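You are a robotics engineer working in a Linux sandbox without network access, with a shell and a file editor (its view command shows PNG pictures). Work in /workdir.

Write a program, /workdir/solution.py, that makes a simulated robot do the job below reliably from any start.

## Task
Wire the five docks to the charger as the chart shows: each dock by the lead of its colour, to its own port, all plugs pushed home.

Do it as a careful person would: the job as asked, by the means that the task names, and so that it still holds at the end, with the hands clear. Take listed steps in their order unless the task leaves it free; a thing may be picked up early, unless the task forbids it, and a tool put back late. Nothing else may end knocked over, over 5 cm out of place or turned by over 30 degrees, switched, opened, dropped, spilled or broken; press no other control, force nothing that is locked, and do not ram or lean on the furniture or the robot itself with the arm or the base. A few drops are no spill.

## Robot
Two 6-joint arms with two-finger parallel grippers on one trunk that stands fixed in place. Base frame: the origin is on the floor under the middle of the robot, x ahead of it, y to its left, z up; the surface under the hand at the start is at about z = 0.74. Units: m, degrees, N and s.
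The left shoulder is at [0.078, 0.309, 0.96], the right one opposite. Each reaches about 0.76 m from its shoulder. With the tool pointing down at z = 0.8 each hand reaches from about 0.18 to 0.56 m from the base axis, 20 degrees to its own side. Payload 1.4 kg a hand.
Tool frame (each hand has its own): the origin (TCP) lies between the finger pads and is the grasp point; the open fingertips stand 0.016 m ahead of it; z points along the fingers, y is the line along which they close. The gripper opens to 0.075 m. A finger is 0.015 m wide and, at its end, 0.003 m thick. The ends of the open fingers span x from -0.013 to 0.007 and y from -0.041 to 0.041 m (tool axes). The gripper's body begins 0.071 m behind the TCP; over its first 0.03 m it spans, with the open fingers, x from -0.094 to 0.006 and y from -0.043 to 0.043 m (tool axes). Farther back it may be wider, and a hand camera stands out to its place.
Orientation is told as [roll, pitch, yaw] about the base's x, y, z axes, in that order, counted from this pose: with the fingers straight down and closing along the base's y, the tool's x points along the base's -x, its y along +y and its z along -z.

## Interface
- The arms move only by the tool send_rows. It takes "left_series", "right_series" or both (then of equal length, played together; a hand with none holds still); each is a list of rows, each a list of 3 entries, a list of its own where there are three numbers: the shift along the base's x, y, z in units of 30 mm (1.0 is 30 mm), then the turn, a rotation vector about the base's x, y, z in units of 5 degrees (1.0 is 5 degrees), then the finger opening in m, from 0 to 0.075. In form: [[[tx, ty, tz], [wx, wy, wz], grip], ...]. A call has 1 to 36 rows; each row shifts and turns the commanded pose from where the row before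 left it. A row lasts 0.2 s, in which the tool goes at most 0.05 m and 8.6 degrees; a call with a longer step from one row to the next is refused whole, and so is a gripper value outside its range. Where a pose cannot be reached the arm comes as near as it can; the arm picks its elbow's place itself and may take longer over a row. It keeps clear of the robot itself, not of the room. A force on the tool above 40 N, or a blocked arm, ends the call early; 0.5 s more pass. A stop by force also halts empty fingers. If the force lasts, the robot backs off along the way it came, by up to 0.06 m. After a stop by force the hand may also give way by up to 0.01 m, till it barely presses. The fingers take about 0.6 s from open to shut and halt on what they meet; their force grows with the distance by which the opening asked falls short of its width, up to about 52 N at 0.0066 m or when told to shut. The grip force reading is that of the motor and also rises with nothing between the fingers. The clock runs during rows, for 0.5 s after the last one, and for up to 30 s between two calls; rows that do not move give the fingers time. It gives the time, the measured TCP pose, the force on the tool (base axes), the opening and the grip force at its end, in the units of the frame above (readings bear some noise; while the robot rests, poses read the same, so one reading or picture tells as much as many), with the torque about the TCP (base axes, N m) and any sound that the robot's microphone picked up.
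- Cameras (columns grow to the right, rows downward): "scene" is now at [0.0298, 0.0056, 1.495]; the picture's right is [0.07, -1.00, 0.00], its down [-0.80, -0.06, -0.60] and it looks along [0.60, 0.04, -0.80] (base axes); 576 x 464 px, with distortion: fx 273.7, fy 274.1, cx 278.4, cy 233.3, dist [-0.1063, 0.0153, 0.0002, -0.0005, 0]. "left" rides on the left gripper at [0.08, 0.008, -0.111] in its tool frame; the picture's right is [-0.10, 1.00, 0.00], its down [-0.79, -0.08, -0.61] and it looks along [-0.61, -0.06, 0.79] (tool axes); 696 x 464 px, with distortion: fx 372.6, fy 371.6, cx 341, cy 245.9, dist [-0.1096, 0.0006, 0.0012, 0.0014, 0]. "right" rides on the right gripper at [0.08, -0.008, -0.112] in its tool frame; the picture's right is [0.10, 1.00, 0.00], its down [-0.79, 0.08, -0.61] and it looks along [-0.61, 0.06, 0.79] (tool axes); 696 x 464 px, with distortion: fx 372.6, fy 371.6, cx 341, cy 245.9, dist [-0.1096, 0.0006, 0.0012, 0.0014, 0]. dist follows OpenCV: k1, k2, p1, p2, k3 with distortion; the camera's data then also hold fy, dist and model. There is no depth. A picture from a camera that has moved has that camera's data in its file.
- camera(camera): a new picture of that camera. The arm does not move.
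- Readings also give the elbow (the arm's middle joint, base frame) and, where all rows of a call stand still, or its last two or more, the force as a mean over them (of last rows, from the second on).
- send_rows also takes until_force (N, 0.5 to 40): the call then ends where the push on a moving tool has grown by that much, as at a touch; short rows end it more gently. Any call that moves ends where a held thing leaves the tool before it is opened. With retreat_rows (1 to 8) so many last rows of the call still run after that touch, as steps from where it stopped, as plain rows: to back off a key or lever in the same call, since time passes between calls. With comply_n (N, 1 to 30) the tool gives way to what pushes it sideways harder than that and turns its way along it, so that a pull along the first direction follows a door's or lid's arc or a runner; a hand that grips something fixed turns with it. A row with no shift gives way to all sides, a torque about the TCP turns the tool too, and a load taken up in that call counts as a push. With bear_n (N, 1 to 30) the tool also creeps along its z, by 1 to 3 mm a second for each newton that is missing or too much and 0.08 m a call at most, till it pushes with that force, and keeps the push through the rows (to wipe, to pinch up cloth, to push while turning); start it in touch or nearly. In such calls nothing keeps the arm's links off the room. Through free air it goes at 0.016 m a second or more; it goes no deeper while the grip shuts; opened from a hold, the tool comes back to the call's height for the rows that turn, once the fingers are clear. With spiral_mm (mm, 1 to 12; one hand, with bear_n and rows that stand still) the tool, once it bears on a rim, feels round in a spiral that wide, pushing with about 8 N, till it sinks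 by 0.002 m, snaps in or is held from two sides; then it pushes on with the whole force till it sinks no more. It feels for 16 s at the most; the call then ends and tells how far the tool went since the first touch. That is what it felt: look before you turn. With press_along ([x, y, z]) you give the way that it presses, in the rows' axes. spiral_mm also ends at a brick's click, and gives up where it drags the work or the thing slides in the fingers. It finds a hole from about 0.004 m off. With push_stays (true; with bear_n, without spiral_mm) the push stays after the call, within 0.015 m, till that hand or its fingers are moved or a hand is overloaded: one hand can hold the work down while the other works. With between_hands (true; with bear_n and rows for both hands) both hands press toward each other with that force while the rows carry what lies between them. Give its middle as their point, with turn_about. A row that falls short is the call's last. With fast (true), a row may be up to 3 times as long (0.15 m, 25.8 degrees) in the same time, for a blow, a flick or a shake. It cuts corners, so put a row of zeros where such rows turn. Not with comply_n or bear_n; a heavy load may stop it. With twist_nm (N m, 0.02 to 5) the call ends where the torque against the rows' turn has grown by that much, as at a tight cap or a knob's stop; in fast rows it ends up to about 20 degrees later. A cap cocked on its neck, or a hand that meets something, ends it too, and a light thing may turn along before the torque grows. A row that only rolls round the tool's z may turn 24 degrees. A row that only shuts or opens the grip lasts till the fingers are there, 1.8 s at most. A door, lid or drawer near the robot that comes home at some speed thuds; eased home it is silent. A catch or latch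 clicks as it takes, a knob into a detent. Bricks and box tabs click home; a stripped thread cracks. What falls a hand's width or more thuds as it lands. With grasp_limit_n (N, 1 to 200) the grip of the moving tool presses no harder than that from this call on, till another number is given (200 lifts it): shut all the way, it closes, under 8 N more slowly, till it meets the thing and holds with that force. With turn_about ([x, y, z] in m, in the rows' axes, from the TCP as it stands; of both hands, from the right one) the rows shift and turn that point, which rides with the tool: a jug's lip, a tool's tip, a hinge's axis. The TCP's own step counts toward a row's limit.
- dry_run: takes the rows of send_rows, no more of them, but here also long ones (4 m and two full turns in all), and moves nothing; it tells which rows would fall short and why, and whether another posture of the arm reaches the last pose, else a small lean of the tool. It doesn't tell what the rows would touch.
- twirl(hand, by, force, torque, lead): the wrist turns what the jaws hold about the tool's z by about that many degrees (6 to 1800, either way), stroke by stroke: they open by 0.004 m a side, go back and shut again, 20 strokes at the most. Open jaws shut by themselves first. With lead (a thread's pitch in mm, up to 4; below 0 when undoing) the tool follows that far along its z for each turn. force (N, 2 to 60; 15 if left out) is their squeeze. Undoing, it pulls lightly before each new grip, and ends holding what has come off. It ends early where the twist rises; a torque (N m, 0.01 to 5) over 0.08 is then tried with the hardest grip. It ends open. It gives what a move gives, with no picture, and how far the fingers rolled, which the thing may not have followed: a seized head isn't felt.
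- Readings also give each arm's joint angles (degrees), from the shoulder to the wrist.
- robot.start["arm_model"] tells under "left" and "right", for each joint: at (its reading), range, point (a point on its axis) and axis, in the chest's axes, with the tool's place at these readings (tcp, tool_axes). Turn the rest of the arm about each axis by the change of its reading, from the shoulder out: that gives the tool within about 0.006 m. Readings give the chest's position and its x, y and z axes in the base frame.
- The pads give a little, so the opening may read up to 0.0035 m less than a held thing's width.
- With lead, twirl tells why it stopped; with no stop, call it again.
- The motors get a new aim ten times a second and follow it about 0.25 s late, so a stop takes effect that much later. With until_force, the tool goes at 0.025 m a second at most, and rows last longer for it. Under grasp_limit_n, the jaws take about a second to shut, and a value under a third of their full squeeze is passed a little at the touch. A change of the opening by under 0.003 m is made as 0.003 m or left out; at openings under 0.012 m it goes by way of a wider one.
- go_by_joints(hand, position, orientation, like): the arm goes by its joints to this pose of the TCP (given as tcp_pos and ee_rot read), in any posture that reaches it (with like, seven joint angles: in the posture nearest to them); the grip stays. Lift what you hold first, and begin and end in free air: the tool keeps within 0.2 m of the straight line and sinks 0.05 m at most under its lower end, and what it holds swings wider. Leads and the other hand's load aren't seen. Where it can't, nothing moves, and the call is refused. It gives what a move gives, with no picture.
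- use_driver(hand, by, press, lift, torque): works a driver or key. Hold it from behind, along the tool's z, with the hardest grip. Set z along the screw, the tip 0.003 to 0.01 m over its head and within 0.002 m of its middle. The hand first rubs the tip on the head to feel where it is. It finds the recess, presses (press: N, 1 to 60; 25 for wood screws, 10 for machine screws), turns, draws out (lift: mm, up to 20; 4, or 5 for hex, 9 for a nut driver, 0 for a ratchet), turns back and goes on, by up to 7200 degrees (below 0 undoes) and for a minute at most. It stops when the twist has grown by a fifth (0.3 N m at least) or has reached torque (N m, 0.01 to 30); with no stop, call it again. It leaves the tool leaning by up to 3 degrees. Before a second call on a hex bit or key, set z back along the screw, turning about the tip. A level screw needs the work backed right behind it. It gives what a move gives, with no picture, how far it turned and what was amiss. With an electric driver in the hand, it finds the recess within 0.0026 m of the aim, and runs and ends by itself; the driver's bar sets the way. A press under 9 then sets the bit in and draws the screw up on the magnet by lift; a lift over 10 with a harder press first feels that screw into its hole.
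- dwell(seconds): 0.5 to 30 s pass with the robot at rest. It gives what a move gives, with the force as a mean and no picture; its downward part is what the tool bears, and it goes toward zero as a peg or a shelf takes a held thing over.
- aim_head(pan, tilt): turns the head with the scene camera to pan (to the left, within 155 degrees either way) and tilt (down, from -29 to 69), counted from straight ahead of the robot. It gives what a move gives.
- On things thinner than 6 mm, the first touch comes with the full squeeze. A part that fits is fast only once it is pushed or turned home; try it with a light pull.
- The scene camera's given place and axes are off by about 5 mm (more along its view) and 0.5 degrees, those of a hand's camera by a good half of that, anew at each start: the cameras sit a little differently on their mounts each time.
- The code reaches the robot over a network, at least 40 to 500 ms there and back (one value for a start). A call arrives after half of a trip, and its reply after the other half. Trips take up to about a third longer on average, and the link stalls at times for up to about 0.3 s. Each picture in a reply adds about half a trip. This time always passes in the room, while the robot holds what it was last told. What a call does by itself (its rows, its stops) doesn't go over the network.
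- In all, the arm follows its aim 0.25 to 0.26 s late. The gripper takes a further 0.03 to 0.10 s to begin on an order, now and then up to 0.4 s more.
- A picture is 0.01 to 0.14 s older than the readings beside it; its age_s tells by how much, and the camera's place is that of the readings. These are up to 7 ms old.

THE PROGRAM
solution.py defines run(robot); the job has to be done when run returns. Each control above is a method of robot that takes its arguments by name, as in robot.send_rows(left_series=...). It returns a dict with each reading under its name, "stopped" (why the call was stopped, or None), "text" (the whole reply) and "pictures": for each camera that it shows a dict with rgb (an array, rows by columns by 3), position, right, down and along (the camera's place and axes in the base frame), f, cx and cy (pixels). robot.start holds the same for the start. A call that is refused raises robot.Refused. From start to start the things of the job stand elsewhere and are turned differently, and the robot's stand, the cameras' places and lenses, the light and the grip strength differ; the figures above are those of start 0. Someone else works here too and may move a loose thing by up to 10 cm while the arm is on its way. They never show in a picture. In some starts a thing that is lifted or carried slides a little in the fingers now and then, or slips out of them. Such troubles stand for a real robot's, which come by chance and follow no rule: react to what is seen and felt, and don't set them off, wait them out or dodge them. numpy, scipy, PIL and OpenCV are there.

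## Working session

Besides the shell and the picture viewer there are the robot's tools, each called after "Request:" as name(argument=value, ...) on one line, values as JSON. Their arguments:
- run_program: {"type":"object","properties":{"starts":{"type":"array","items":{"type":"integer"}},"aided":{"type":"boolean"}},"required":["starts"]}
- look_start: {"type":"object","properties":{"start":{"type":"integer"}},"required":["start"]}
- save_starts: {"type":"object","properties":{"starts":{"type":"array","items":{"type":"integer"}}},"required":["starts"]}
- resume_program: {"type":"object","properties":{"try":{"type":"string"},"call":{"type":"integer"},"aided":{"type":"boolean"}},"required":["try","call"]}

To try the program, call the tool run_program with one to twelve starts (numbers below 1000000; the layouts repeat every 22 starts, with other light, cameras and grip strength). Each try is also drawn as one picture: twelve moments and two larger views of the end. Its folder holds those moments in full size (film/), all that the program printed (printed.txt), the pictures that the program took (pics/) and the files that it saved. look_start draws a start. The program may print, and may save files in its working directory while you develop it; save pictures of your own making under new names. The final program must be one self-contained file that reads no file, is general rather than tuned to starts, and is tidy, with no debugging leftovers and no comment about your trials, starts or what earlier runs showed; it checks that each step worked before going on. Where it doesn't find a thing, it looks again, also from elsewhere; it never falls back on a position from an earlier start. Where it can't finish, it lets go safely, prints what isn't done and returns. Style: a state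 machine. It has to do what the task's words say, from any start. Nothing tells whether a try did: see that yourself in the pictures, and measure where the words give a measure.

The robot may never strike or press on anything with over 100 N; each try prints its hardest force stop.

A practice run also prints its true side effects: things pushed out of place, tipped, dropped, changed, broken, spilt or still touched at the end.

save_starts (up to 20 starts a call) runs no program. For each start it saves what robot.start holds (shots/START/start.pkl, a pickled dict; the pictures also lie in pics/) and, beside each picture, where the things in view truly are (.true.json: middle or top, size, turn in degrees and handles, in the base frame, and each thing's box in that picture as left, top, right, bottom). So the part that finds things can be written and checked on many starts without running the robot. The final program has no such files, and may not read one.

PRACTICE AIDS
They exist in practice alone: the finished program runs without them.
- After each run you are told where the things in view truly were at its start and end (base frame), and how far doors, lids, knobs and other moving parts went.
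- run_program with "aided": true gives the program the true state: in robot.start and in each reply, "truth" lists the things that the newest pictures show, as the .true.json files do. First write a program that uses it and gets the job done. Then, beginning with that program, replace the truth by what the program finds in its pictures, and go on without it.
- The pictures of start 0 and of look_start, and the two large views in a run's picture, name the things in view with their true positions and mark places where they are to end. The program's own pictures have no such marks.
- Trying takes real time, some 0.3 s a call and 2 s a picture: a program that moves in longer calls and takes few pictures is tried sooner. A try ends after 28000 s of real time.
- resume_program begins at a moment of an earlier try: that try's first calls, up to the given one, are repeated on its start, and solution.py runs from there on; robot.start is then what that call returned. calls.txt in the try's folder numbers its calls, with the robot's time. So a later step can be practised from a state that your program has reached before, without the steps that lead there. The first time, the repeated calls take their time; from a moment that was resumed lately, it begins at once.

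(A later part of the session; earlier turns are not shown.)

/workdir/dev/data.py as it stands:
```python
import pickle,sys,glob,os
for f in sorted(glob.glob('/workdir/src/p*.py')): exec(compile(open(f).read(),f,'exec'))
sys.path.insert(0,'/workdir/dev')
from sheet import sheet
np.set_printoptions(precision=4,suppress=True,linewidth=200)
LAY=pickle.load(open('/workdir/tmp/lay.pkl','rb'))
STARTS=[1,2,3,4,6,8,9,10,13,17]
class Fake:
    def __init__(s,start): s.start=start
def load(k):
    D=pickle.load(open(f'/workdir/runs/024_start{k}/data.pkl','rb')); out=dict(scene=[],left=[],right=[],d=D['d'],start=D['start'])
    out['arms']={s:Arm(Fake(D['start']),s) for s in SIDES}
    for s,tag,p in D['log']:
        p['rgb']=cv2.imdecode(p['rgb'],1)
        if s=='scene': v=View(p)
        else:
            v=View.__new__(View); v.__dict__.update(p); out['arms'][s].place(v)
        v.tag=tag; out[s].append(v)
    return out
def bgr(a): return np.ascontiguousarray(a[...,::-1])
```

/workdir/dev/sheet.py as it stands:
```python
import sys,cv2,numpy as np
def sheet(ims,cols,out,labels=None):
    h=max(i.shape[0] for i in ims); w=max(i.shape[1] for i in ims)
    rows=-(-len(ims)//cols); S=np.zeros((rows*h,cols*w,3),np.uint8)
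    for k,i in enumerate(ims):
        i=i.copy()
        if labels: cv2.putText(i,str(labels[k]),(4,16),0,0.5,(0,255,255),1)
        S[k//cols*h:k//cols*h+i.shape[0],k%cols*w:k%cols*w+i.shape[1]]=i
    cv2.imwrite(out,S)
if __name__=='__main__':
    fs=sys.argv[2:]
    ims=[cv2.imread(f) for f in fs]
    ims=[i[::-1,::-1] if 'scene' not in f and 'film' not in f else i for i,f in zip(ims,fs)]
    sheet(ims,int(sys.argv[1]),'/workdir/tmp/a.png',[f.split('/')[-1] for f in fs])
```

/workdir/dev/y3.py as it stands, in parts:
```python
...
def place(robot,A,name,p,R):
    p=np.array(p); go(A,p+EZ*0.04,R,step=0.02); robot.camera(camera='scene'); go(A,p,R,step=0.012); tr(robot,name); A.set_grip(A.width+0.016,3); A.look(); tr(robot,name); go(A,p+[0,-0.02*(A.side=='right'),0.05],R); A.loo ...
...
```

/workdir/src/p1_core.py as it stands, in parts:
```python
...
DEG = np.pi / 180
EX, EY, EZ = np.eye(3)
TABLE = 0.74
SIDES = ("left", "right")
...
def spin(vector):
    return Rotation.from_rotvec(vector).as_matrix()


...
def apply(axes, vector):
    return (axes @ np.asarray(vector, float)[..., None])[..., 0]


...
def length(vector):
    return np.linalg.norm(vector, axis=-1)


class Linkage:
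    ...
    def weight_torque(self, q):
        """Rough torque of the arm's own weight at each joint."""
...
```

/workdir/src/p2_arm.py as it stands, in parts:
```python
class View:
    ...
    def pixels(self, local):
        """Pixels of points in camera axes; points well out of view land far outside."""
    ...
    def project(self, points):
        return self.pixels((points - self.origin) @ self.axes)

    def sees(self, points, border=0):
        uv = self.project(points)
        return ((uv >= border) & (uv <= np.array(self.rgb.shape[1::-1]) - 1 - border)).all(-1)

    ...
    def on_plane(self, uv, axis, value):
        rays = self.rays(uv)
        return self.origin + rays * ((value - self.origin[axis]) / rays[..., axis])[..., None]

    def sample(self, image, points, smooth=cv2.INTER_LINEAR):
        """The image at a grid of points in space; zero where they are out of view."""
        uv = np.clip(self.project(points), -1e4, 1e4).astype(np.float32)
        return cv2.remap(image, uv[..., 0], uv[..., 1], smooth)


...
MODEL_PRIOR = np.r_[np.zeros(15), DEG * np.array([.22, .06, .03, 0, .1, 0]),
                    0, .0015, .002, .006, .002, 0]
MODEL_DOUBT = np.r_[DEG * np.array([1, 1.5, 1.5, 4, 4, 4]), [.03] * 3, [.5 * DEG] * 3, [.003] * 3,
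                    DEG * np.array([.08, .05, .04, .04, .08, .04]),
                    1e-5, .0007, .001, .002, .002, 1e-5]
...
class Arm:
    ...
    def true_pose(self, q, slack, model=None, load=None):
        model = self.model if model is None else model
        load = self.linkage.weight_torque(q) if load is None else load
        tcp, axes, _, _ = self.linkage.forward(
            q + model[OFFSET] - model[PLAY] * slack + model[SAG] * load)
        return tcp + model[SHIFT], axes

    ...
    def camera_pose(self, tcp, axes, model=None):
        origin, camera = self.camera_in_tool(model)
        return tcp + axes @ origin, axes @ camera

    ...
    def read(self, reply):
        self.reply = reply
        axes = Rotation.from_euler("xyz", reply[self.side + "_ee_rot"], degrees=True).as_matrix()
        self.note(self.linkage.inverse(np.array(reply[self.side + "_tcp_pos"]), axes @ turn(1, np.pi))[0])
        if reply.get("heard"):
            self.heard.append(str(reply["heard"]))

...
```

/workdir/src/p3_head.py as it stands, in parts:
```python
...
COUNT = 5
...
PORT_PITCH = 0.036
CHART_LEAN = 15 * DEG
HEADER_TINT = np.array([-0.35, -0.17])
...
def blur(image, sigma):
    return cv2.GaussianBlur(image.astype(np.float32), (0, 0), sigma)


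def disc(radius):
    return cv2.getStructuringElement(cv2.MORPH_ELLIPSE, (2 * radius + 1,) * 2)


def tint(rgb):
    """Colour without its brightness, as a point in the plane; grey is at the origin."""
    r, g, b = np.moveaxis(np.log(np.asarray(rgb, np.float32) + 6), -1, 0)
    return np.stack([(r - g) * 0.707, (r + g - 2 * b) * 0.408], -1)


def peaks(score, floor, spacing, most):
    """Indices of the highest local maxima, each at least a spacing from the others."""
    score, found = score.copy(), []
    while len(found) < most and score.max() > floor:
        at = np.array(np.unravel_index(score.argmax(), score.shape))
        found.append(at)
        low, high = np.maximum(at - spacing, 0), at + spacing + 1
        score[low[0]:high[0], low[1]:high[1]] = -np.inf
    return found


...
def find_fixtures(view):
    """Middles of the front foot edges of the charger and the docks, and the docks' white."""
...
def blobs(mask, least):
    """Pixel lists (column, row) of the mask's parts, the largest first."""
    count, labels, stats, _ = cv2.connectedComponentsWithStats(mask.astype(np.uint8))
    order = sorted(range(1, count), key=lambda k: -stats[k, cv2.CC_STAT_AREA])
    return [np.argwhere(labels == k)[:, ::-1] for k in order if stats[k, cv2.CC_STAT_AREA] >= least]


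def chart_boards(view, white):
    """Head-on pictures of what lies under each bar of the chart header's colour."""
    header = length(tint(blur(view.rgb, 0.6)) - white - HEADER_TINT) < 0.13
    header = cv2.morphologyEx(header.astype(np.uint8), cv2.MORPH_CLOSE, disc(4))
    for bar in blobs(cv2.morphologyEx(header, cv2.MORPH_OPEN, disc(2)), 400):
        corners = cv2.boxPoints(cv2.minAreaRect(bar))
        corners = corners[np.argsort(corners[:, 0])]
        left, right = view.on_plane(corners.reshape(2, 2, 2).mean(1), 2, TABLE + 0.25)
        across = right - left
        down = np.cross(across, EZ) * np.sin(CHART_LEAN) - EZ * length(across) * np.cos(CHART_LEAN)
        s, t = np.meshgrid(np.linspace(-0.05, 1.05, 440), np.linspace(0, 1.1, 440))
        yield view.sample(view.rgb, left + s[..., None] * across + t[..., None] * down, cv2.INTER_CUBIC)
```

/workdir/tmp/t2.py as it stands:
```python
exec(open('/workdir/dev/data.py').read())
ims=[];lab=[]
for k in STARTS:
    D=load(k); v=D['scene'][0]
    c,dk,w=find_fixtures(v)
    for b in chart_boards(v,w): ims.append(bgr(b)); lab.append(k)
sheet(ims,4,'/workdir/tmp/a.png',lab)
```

View /workdir/tmp/a.png

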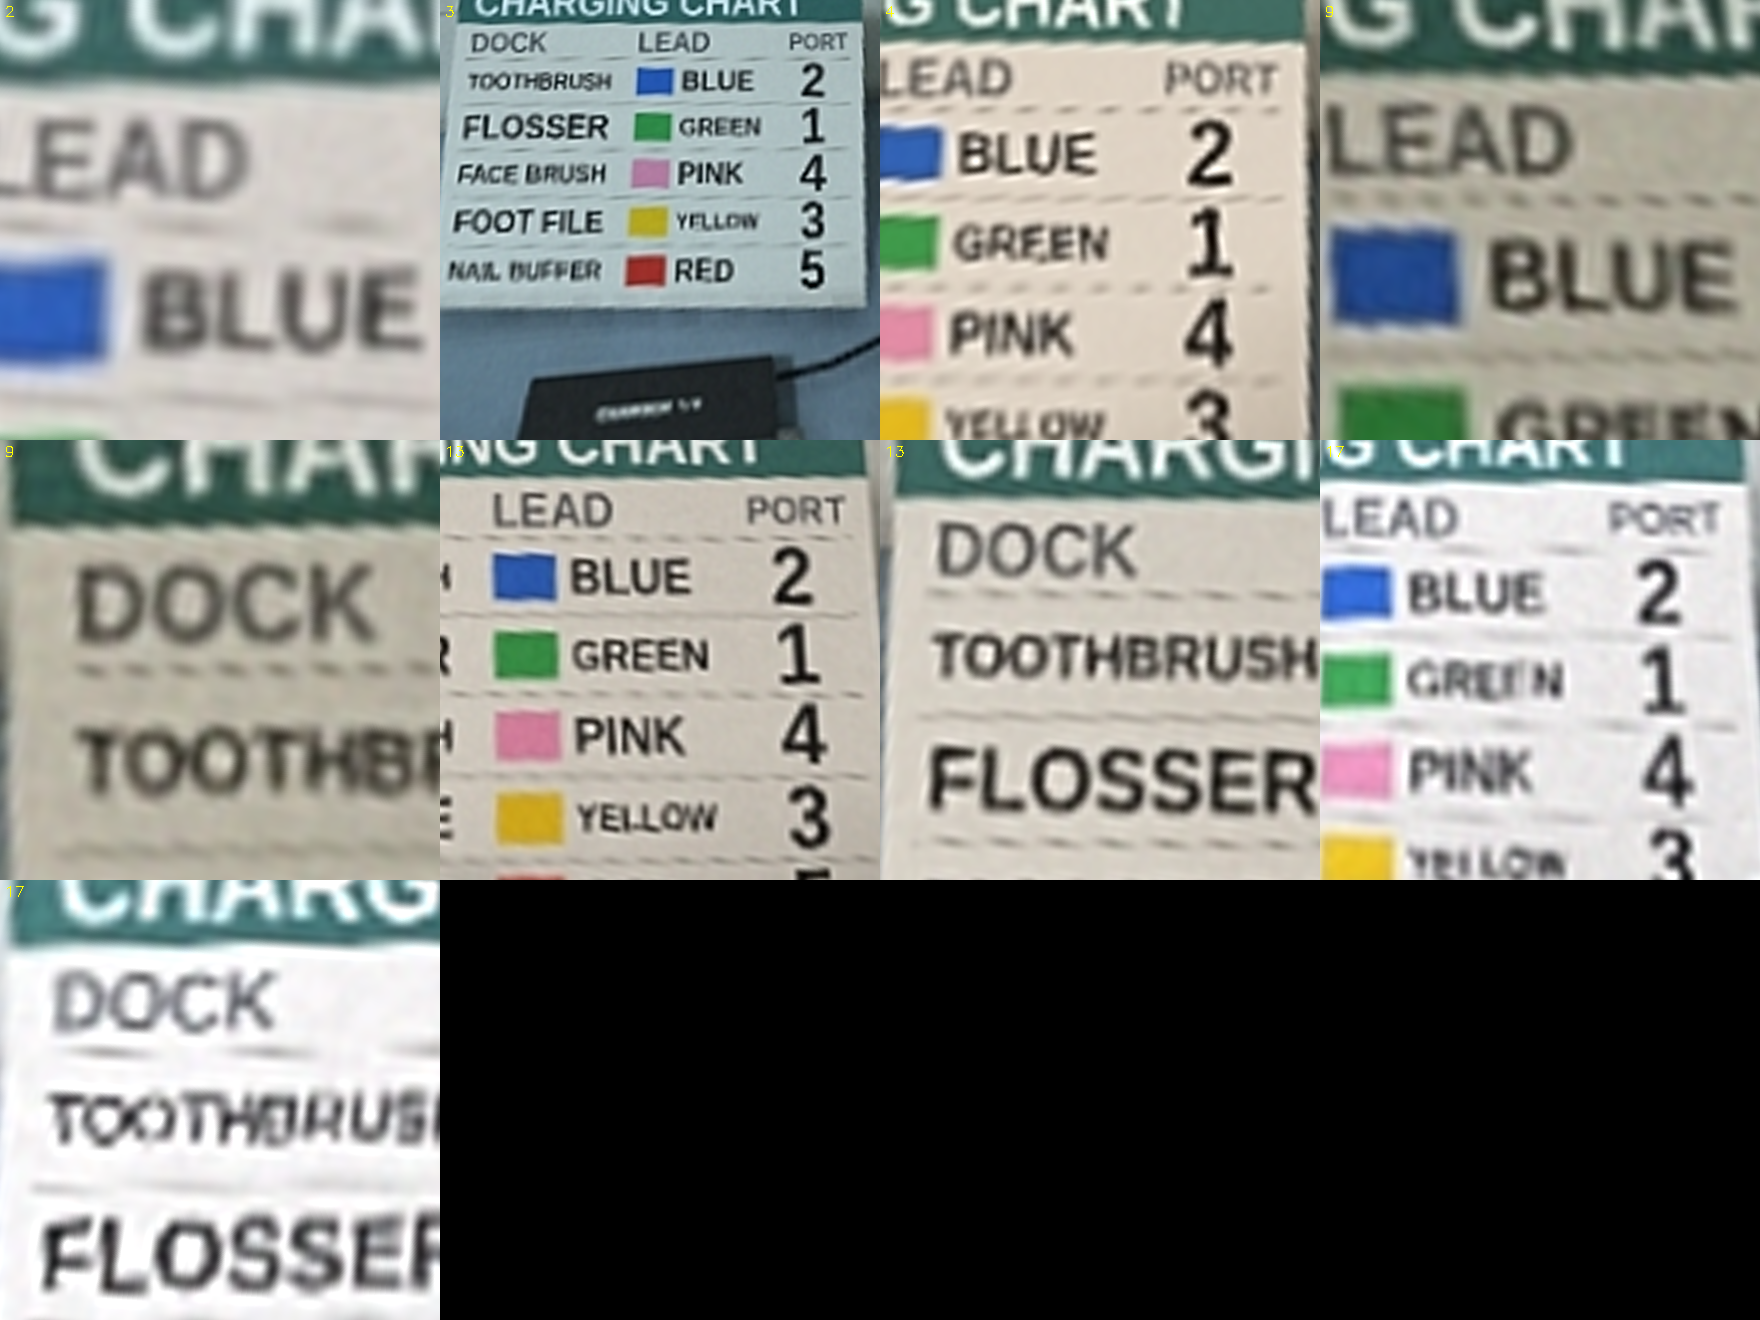

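```bash
cd /workdir && python3 - <<'E'
s=open('src/p3_head.py').read()
s=s.replace("""    header = length(tint(blur(view.rgb, 0.6)) - white - HEADER_TINT) < 0.13
    header = cv2.morphologyEx(header.astype(np.uint8), cv2.MORPH_CLOSE, disc(4))
""","""    header = along(tint(blur(view.rgb, 1.0)) - white, HEADER_TINT, 17 * DEG) > 0.3
    header = cv2.morphologyEx(header.astype(np.uint8), cv2.MORPH_CLOSE, disc(4))
""")
s=s.replace('''def peaks(''','''def along(hue, colour, spread):
    """How much of a colour each tint holds; zero where its hue is another."""
    share = hue @ colour / (colour @ colour)
    return share * (share * length(colour) > length(hue) * np.cos(spread))


def peaks(''')
s=s.replace("CHART_LEAN = 15","CHART_LEAN = 28")
open('src/p3_head.py','w').write(s)
E
python3 tmp/t2.py
```

```text
(no output)
```

View /workdir/tmp/a.png

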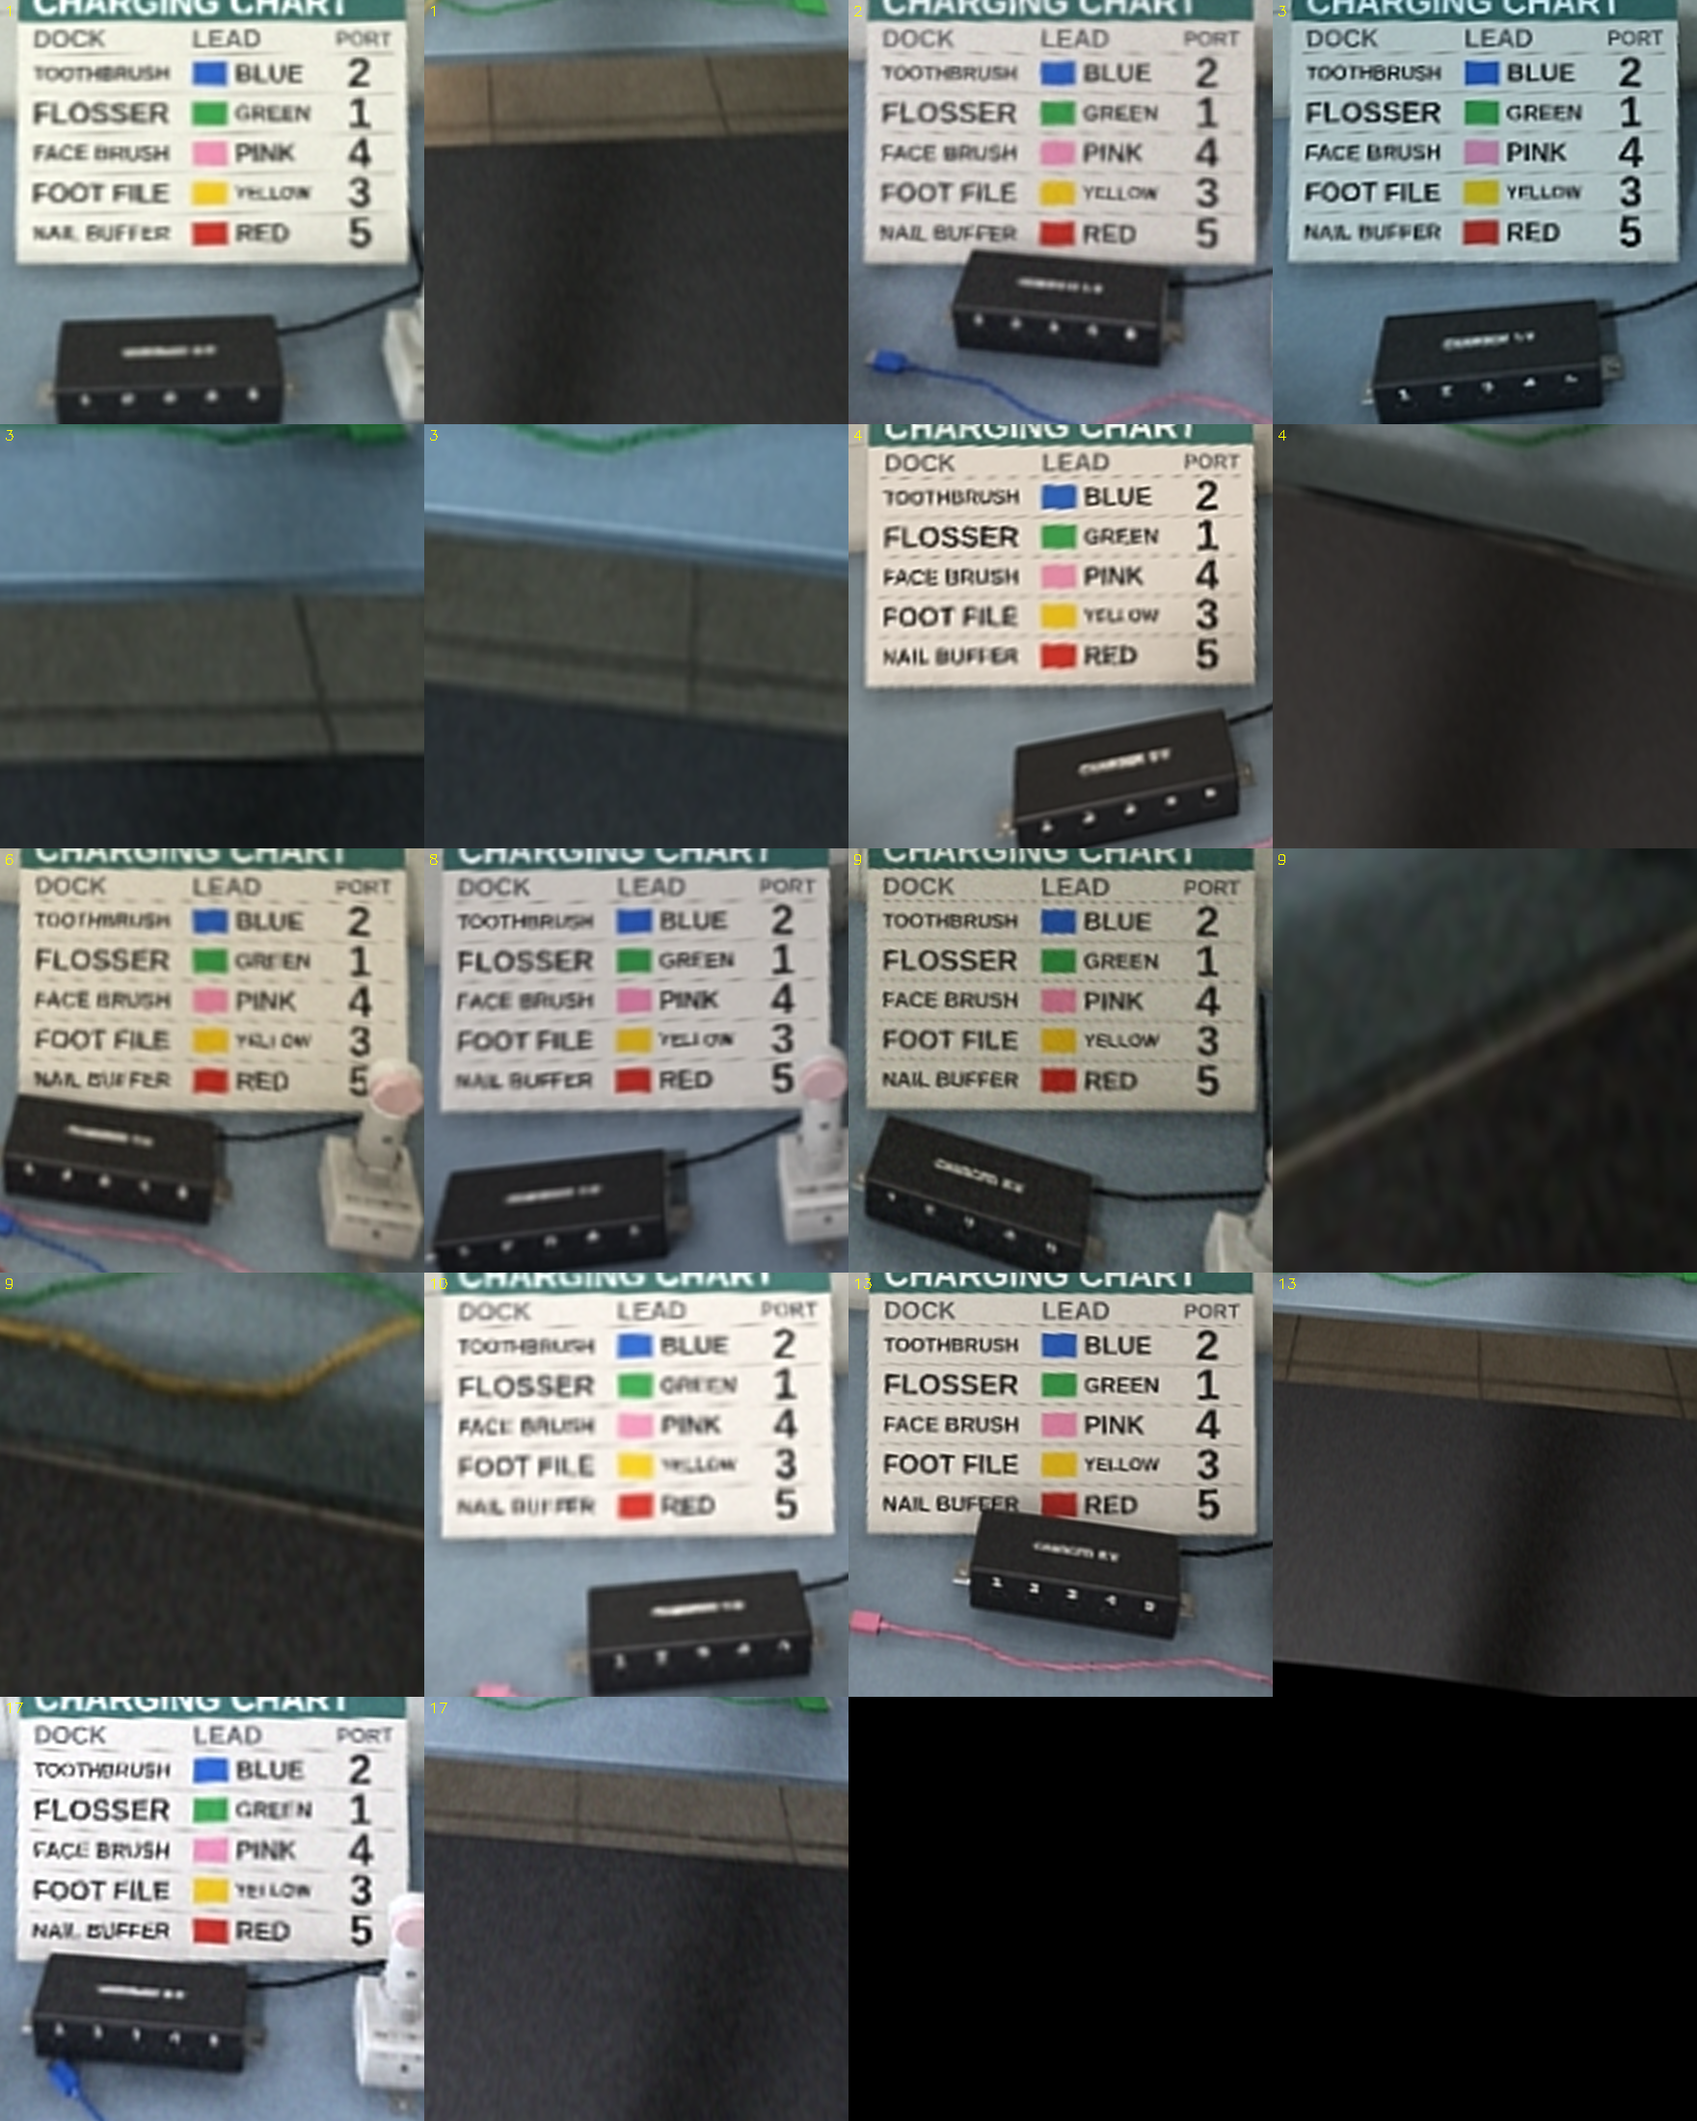

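```bash
cd /workdir && cat >> src/p3_head.py <<'E'


def dark_strokes(grey, radius):
    paper = cv2.morphologyEx(grey, cv2.MORPH_CLOSE, disc(radius))
    return (paper - grey) / (paper + 20)


def light_strokes(grey, radius):
    return cv2.morphologyEx(np.log(grey + 25), cv2.MORPH_TOPHAT, disc(radius))


def chart_rows(board, white):
    """For each row of the chart its swatch's tint and the ink of its name and its number."""
    hue = tint(blur(board, 1.5)) - white
    patches = blobs(cv2.morphologyEx((length(hue) > 0.22).astype(np.uint8), cv2.MORPH_OPEN, disc(6)), 350)
    patches = [p for p in patches if len(p) < 1600]
    columns = [[q for q in patches if abs(q[:, 0].mean() - p[:, 0].mean()) < 10] for p in patches]
    column = sorted(max(columns, key=len, default=[]), key=lambda p: p[:, 1].mean())[:COUNT]
    if len(column) < COUNT:
        return None
    middles = np.array([p[:, 1].mean() for p in column])
    pitch = np.median(np.diff(middles))
    even = np.arange(COUNT) * pitch + np.median(middles - np.arange(COUNT) * pitch)
    if abs(even - middles).max() > pitch / 5:
        return None
    ink = dark_strokes(board.mean(-1).astype(np.float32), 6)
    rows = []
    for patch, middle in zip(column, even):
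        def band(share):
            return ink[int(middle - share * pitch):int(middle + share * pitch) + 1]
        rows.append((np.median(hue[patch[:, 1], patch[:, 0]], 0),
                     band(0.33)[:, 26:patch[:, 0].min() - 8], band(0.42)[:, 345:400]))
    return rows


def glyph(ink, size, trim=(0, 0)):
    """Writing cut to its outline and brought to one size, with unit contrast."""
    spans = []
    for profile in (np.sort(ink, 0)[-4:].mean(0), ink.mean(1) if size[0] > size[1] else ink.max(1)):
        inked = np.nonzero(profile >= 0.6 * profile.min() + 0.4 * profile.max())[0]
        spans.append(np.array([inked[0] - 0.5, inked[-1] + 0.5]))
    xs, ys = spans[0] + np.array(trim) * np.ptp(spans[0]), spans[1]
    grid = np.meshgrid(*(np.linspace(*(s + np.ptp(s) * np.array([-2, 2]) / n), n, dtype=np.float32)
                         for s, n in zip((xs, ys), size)))
    image = blur(cv2.remap(ink, *grid, cv2.INTER_LINEAR), 1.2)
    image -= image.mean(1, keepdims=True) if size[0] > size[1] else image.mean()
    return image.ravel() / (length(image.ravel()) + 1e-9)


def likeness(written, labels, size):
    """How well each piece of writing matches each label, allowing for a loose cut."""
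    cuts = list(itertools.product(np.linspace(-2, 2, 5) / size[0], repeat=2))
    ours = np.array([[glyph(ink, size, cut) for cut in cuts] for ink in written])
    return (ours @ np.array([glyph(ink, size) for ink in labels]).T).max(1)


def best_match(scores):
    """The one-to-one match with the highest score, and its lead over the next best."""
    orders = np.array(list(itertools.permutations(range(len(scores)))))
    totals = scores[np.arange(len(scores)), orders].sum(1)
    second, first = np.argsort(totals)[-2:]
    return orders[first], totals[first] - totals[second]
E
cat > src/p4_hand.py <<'E'


# ----------------------------------------------------------------------------
# What the hand cameras tell: sockets, the arms' true geometry, and plugs.
# ----------------------------------------------------------------------------

FINE = 0.0004


def face_grid(centre, half_width, below, above):
    """Points on an upright face around a centre, in the order of a head-on picture."""
    ys = np.arange(round(half_width / FINE), -round(half_width / FINE) - 1, -1) * FINE
    zs = np.arange(round(above / FINE), -round(below / FINE) - 1, -1) * FINE
    return centre + ys[None, :, None] * EY + zs[:, None, None] * EZ


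def top_of(score, grid):
    """The point of a grid where a score peaks, between its cells, and that score."""
    i, j = np.array(np.unravel_index(score[1:-1, 1:-1].argmax(), np.array(score.shape) - 2)) + 1
    point = grid[i, j].copy()
    for low, high, step in ((score[i - 1, j], score[i + 1, j], grid[i + 1, j] - point),
                            (score[i, j - 1], score[i, j + 1], grid[i, j + 1] - point)):
        point += step * np.clip((high - low) / max(4 * score[i, j] - 2 * (low + high), 1e-9), -1, 1)
    return point, score[i, j]


class Socket:
    """A dock's socket or one of the charger's ports, with the writing above it."""

    def __init__(self, point, in_dock):
        self.first_guess, self.point, self.in_dock = point, point.copy(), in_dock
        self.sightings = []

    def ink(self, view, grid):
        grey = view.sample(view.rgb.mean(-1).astype(np.float32), grid, cv2.INTER_CUBIC).clip(0)
        return (dark_strokes if self.in_dock else light_strokes)(blur(grey, 0.7), 5)

    def find(self, view, reach):
        """The socket's pixel in a view, sought within a reach of where it should be."""
        grid = face_grid(self.point, reach + 0.012, reach + 0.012, reach + 0.012)
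        grid, rim = (grid[::2, ::2], 15) if self.in_dock else (grid, 30)
        if self.in_dock:
            grey = blur(view.sample(view.rgb.max(-1).astype(np.float32), grid), 0.7)
            y, z = np.meshgrid(*[np.arange(-12, 13) * 2 * FINE] * 2)
            ring = (abs(np.hypot(y / 0.0085, z / 0.0062) - 1) < 0.1).astype(np.uint8)
            score = 1 - blur(grey, 2.2) / (cv2.erode(grey, ring) + 1e-3) - 40 / (cv2.erode(grey, ring) + 40) / 2
        else:
            y, z = np.meshgrid(np.arange(-24, 25) * FINE, np.arange(-15, 16) * FINE)
            outline = np.exp(-(np.maximum(abs(y) - 0.0068, abs(z) - 0.0032) / 0.0008) ** 2)
            ink = np.pad(self.ink(view, grid), ((15, 15), (24, 24)))
            score = cv2.matchTemplate(ink, outline.astype(np.float32), cv2.TM_CCOEFF_NORMED)
        inner = np.s_[rim:-rim, rim:-rim]
        point, best = top_of(score[inner], grid[inner])
        view.best = best
        if best < (0.2 if self.in_dock else 0.5) or not view.sees(point, 12):
            return None
        if self.in_dock:
            grid = face_grid(point, 0.008, 0.006, 0.006)
            grey = view.sample(view.rgb.max(-1).astype(np.float32), grid)
            weight = (grey.min() * 0.35 + np.median(grey) * 0.65 - grey).clip(0)
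            point = np.average(grid.reshape(-1, 3), 0, weight.ravel() + 1e-9)
        return view.project(point)
E
cat > tmp/t3.py <<'E'
exec(open('/workdir/dev/data.py').read())
base=np.array([[.485,.38],[.485,.29],[.565,-.25],[.485,-.39],[.485,-.48]])
ims=[];lab=[]
for k in STARTS[:6]:
    D=load(k); v=D['scene'][0]
    c,dk,w=find_fixtures(v)
    S=[Socket(p+EZ*0.034,True) for p in dk]
    for s,idx in (('left',[0,1]),('right',[4,3,2])):
        for v in D[s]:
            if v.tag[1]>=len(idx): continue
            so=S[idx[v.tag[1]]]
            uv=so.find(v,0.04)
            g=face_grid(so.point,0.052,0.052,0.052)[::2,::2]; im=bgr(v.sample(v.rgb,g))
            if uv is not None:
                p=v.on_plane(uv,0,so.point[0])-so.point; cv2.circle(im,(int(65-p[1]/0.0008),int(65-p[2]/0.0008)),9,(0,0,255),1)
            ims.append(im); lab.append('%d %.2f'%(k,v.best))
sheet(ims,15,'/workdir/tmp/a.png',lab)
E
python3 tmp/t3.py
```

```text
(no output)
```

View /workdir/tmp/a.png

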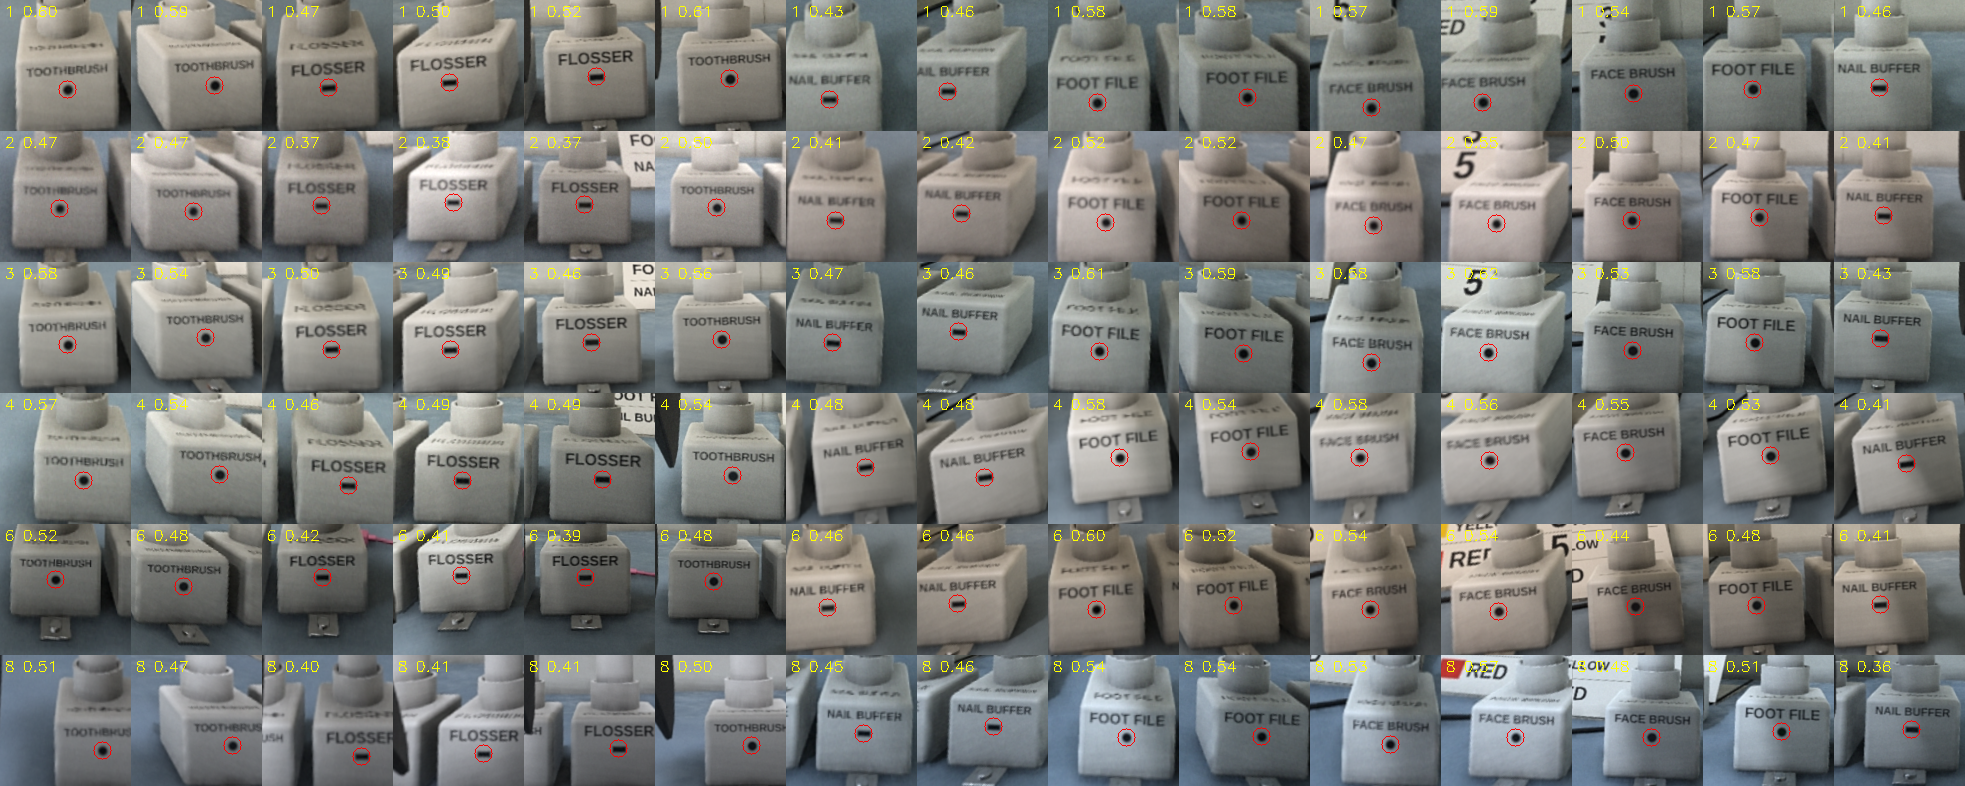

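```bash
cd /workdir && cat >> src/p4_hand.py <<'E'

    def learn_face(self):
        """Averages the sightings from nearest ahead into a head-on picture of the face."""
        def slant(sighting):
            ray = self.point - sighting[1].origin
            return length(ray) ** 2 / ray[0]
        half = DOCK[1] / 2 - 0.003 if self.in_dock else PORT_PITCH / 2
        inks = [self.ink(view, face_grid(view.on_plane(uv, 0, self.point[0]), half, 0.008, 0.024))
                for _, view, uv in sorted(self.sightings, key=slant)[:3]]
        self.face = np.median(inks, 0)
        self.label = self.face[12:42] if self.in_dock else self.face[2:42, 25:-25]


class Survey:
    """Fits the arms' models, the head's mount and the sockets' places to all sightings."""

    def __init__(self, arms, head, charger, docks):
        self.arms, self.head = arms, head
        self.feet = head.project(np.vstack([docks, charger]))
        lift = EZ * (SOCKET_HEIGHT - TABLE)
        self.docks = [Socket(foot + lift, True) for foot in docks]
        self.ports = [Socket(charger + lift + EY * PORT_PITCH * (COUNT // 2 - k), False) for k in range(COUNT)]
        self.sockets = self.docks + self.ports
        self.mount = np.zeros(6)

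    def place_head(self, view, mount=None):
        mount = self.mount if mount is None else mount
        view.origin, view.axes = view.told[0] + view.told[1] @ mount[3:], view.told[1] @ spin(mount[:3])
        return view

    def fit(self):
        groups = []
        for arm in self.arms:
            seen = [(k, view, uv) for k, socket in enumerate(self.sockets)
                    for owner, view, uv in socket.sightings if owner is arm]
            if seen:
                index, views, uv = zip(*seen)
                q = np.array([view.q for view in views])
                same = np.array([[a is b for a in views] for b in views], float)
                count = same.sum(1, keepdims=True)
                shared = np.eye(len(q)) - same / count * (1 - 1 / np.sqrt(1 + count * 9))
                groups.append((arm, views[0], list(index), np.array(uv), q, np.array([v.slack for v in views]),
                               arm.linkage.weight_torque(q), shared / 0.4))

        def unpack(x):
            return x[:6] * np.repeat([0.8 * DEG, 0.006], 3), x[6:36].reshape(-1, 3) / 1000, \
                MODEL_PRIOR + x[36:].reshape(len(groups), -1) * MODEL_DOUBT

        def misfit(x):
            mount, points, models = unpack(x)
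            feet = points[[*range(COUNT), COUNT + COUNT // 2]] - EZ * (SOCKET_HEIGHT - TABLE)
            errors = [x[:6], x[36:], (points[:, 2] - SOCKET_HEIGHT) / 0.0003,
                      (np.diff(points[COUNT:], axis=0) + EY * PORT_PITCH) / 0.0001,
                      (self.place_head(self.head, mount).project(feet) - self.feet) / 0.8]
            for (arm, lens, index, uv, q, slack, load, weight), model in zip(groups, models):
                origin, axes = arm.camera_pose(*arm.true_pose(q, slack, model, load), model)
                off = weight @ (lens.pixels(apply(np.swapaxes(axes, 1, 2), points[index] - origin)) - uv)
                errors.append(off / (1 + (off / 4) ** 2) ** 0.25)
            return np.concatenate([e.ravel() for e in errors])

        start = np.r_[np.zeros(6), np.ravel([s.point for s in self.sockets]) * 1000,
                      np.ravel([(group[0].model - MODEL_PRIOR) / MODEL_DOUBT for group in groups])]
        result = least_squares(misfit, start, method="lm", ftol=1e-4, max_nfev=1500)
        self.mount, points, models = unpack(result.x)
        self.place_head(self.head)
        for group, model in zip(groups, models):
            group[0].model = model
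        for socket, point in zip(self.sockets, points):
            socket.point = point
            for arm, view, _ in socket.sightings:
                arm.place(view)
        return result.cost

    def sight(self, arm, view, sockets, reach):
        """Notes those of the sockets that the view shows clear of the fingers."""
        found = 0
        for socket in sockets:
            ray = socket.point - view.origin
            if (view.sees(socket.point, 30) and length(ray) < min(0.4, 1.7 * ray[0])
                    and not behind_fingers(view, socket.point + EZ * 0.012)):
                uv = socket.find(view, reach)
                if uv is not None:
                    socket.sightings.append((arm, view, uv))
                    found += 1
        return found


def behind_fingers(view, points):
    """Whether the hand may hide these points from its own camera."""
    tcp, axes = view.tool
    eye, rays = (view.origin - tcp) @ axes, (points - view.origin) @ axes
    x, y, z = np.moveaxis(eye + rays * (eye[0] / np.maximum(-rays[..., :1], 1e-6)), -1, 0)
    side = abs(y) - view.width / 2
    return (z < -0.06) | ((z < 0.022) & (side > -0.008) & (side < 0.012 + 0.5 * (0.016 - z)))
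E
cat > tmp/t4.py <<'E'
exec(open('/workdir/dev/data.py').read())
import time
base=np.array([[.485,.38],[.485,.29],[.565,-.25],[.485,-.39],[.485,-.48]]+[[.565,.067-.036*i] for i in range(5)])
def survey(D,verbose=False):
    v=D['scene'][0]; c,dk,w=find_fixtures(v); arms=[D['arms'][s] for s in SIDES]
    S=Survey(arms,v,c,dk); S.white=w
    for s,idx in (('left',[0,1]),('right',[4,3,2])):
        A=D['arms'][s]
        for n,v in enumerate([v for v in D[s] if v.tag[1]<len(idx)]):
            A.place(v); so=S.docks[idx[v.tag[1]]]
            f=S.sight(A,v,[so],0.042 if n<2 else 0.025); S.fit(); 
            g=S.sight(A,v,[x for x in S.docks if x is not so],0.012)
    S.fit()
    for s,idx in (('left',[0,1]),('right',[4,3,2])):
        A=D['arms'][s]
        for n,v in enumerate([v for v in D[s] if v.tag[1]==len(idx)]):
            A.place(v); f=S.sight(A,v,S.ports,0.014); 
            if verbose: print('   ports',s,v.tag,f)
            S.cost=S.fit()
    for so in S.sockets: so.learn_face()
    return S
if __name__=='__main__':
  ims=[];lab=[]
  for k in STARTS:
    D=load(k); t=time.time(); S=survey(D)
    P=np.array([s.point for s in S.sockets]); e=(P[:,:2]-base-D['d'][:2])*1e3
    print(k,'cost %.0f n %d t %.1f'%(S.cost,sum(len(s.sightings) for s in S.sockets),time.time()-t),[len(s.sightings) for s in S.sockets],e[:6].round(1).tolist(),((P[:,2]-.774)*1e3).round(1)[:6])
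    for hv in D['scene']:
        rows=next(r for r in (chart_rows(b,S.white) for b in chart_boards(hv,S.white)) if r)
        a=likeness([r[1] for r in rows],[s.label for s in S.docks],(110,16)); b=likeness([r[2] for r in rows],[s.label for s in S.ports],(16,22))
        print('    ',best_match(a),np.diag(a).round(2),best_match(b))
    ims.append(np.hstack([(s.face/s.face.max()*255).clip(0,255).astype(np.uint8) for s in S.sockets])[...,None].repeat(3,2)); lab.append(k)
  sheet(ims,1,'/workdir/tmp/a.png',lab)
E
python3 tmp/t4.py | sed 's/np.float[36][24]//g; s/array//g' | sed -E 's/([0-9]\.[0-9]{2})[0-9]+/\1/g'
```

```text
1 cost 6 n 48 t 3.2 [4, 3, 6, 6, 4, 4, 6, 6, 6, 3] [[-0.8, 2.9], [-2.1, 2.7], [-1.5, 2.4], [-0.8, 1.5], [0.5, 0.8], [-3.9, 2.9]] [ 0.  0. -0.  0.  0. -0.]
     (([0, 1, 2, 3, 4]), (0.47)) [0.68 0.89 0.88 0.13 0.65] (([1, 0, 3, 2, 4]), (0.27))
     (([0, 1, 2, 3, 4]), (0.55)) [0.73 0.95 0.87 0.11 0.8 ] (([1, 0, 3, 2, 4]), (0.27))
     (([0, 1, 2, 3, 4]), (0.61)) [0.74 0.91 0.88 0.18 0.7 ] (([1, 0, 3, 2, 4]), (0.26))
2 cost 7 n 41 t 2.8 [4, 4, 5, 6, 5, 2, 4, 4, 4, 3] [[-16.8, -6.1], [-16.9, -5.8], [-15.8, -3.9], [-14.4, -3.9], [-13.9, -3.7], [-16.7, -3.9]] [ 0.   0.  -0.1  0.1  0.   0. ]
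     (([0, 1, 2, 3, 4]), (0.97)) [0.84 0.92 0.86 0.76 0.75] (([1, 0, 3, 2, 4]), (0.22))
     (([0, 1, 2, 3, 4]), (0.99)) [0.84 0.94 0.89 0.79 0.82] (([1, 0, 3, 2, 4]), (0.26))
     (([0, 1, 2, 3, 4]), (1.02)) [0.84 0.94 0.91 0.84 0.79] (([1, 0, 3, 2, 4]), (0.25))
3 cost 5 n 46 t 2.9 [4, 4, 4, 5, 4, 5, 6, 6, 5, 3] [[-1.5, -0.5], [-2.7, -0.1], [-0.9, 0.9], [-0.2, 0.3], [1.5, -0.3], [-2.6, 0.9]] [ 0.1 -0.  -0.  -0.   0.1 -0. ]
     (([0, 1, 2, 3, 4]), (0.96)) [0.84 0.91 0.79 0.95 0.75] (([1, 0, 3, 2, 4]), (0.25))
     (([0, 1, 2, 3, 4]), (0.99)) [0.83 0.93 0.83 0.94 0.74] (([1, 0, 3, 2, 4]), (0.28))
     (([0, 1, 2, 3, 4]), (1.03)) [0.91 0.95 0.87 0.95 0.73] (([1, 0, 3, 2, 4]), (0.26))
4 cost 9 n 41 t 3.0 [4, 3, 3, 6, 4, 2, 6, 6, 5, 2] [[4.5, 3.0], [2.8, 2.3], [-1.2, 2.1], [1.0, 2.1], [2.7, 1.8], [-1.0, 2.4]] [ 0.  -0.  -0.1  0.1 -0.  -0. ]
     (([0, 1, 2, 3, 4]), (0.86)) [0.7  0.94 0.74 0.92 0.58] (([1, 0, 3, 2, 4]), (0.19))
     (([0, 1, 2, 3, 4]), (0.85)) [0.72 0.93 0.76 0.94 0.73] (([1, 0, 3, 2, 4]), (0.25))
     (([0, 1, 2, 3, 4]), (0.86)) [0.82 0.97 0.79 0.94 0.67] (([1, 0, 3, 2, 4]), (0.23))
numpy/_core/fromnumeric.py:3860: RuntimeWarning: Mean of empty slice.
  return _methods._mean(a, axis=axis, dtype=dtype,
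numpy/_core/_methods.py:144: RuntimeWarning: invalid value encountered in scalar divide
  ret = ret.dtype.type(ret / rcount)
Traceback (most recent call last):
  File "/workdir/tmp/t4.py", line 25, in <module>
    D=load(k); t=time.time(); S=survey(D)
                                ~~~~~~^^^
  File "/workdir/tmp/t4.py", line 20, in survey
    for so in S.sockets: so.learn_face()
                         ~~~~~~~~~~~~~^^
  File "/workdir/src/p4_hand.py", line 73, in learn_face
    self.label = self.face[12:42] if self.in_dock else self.face[2:42, 25:-25]
                                                       ~~~~~~~~~^^^^^^^^^^^^^^
IndexError: invalid index to scalar variable.
```

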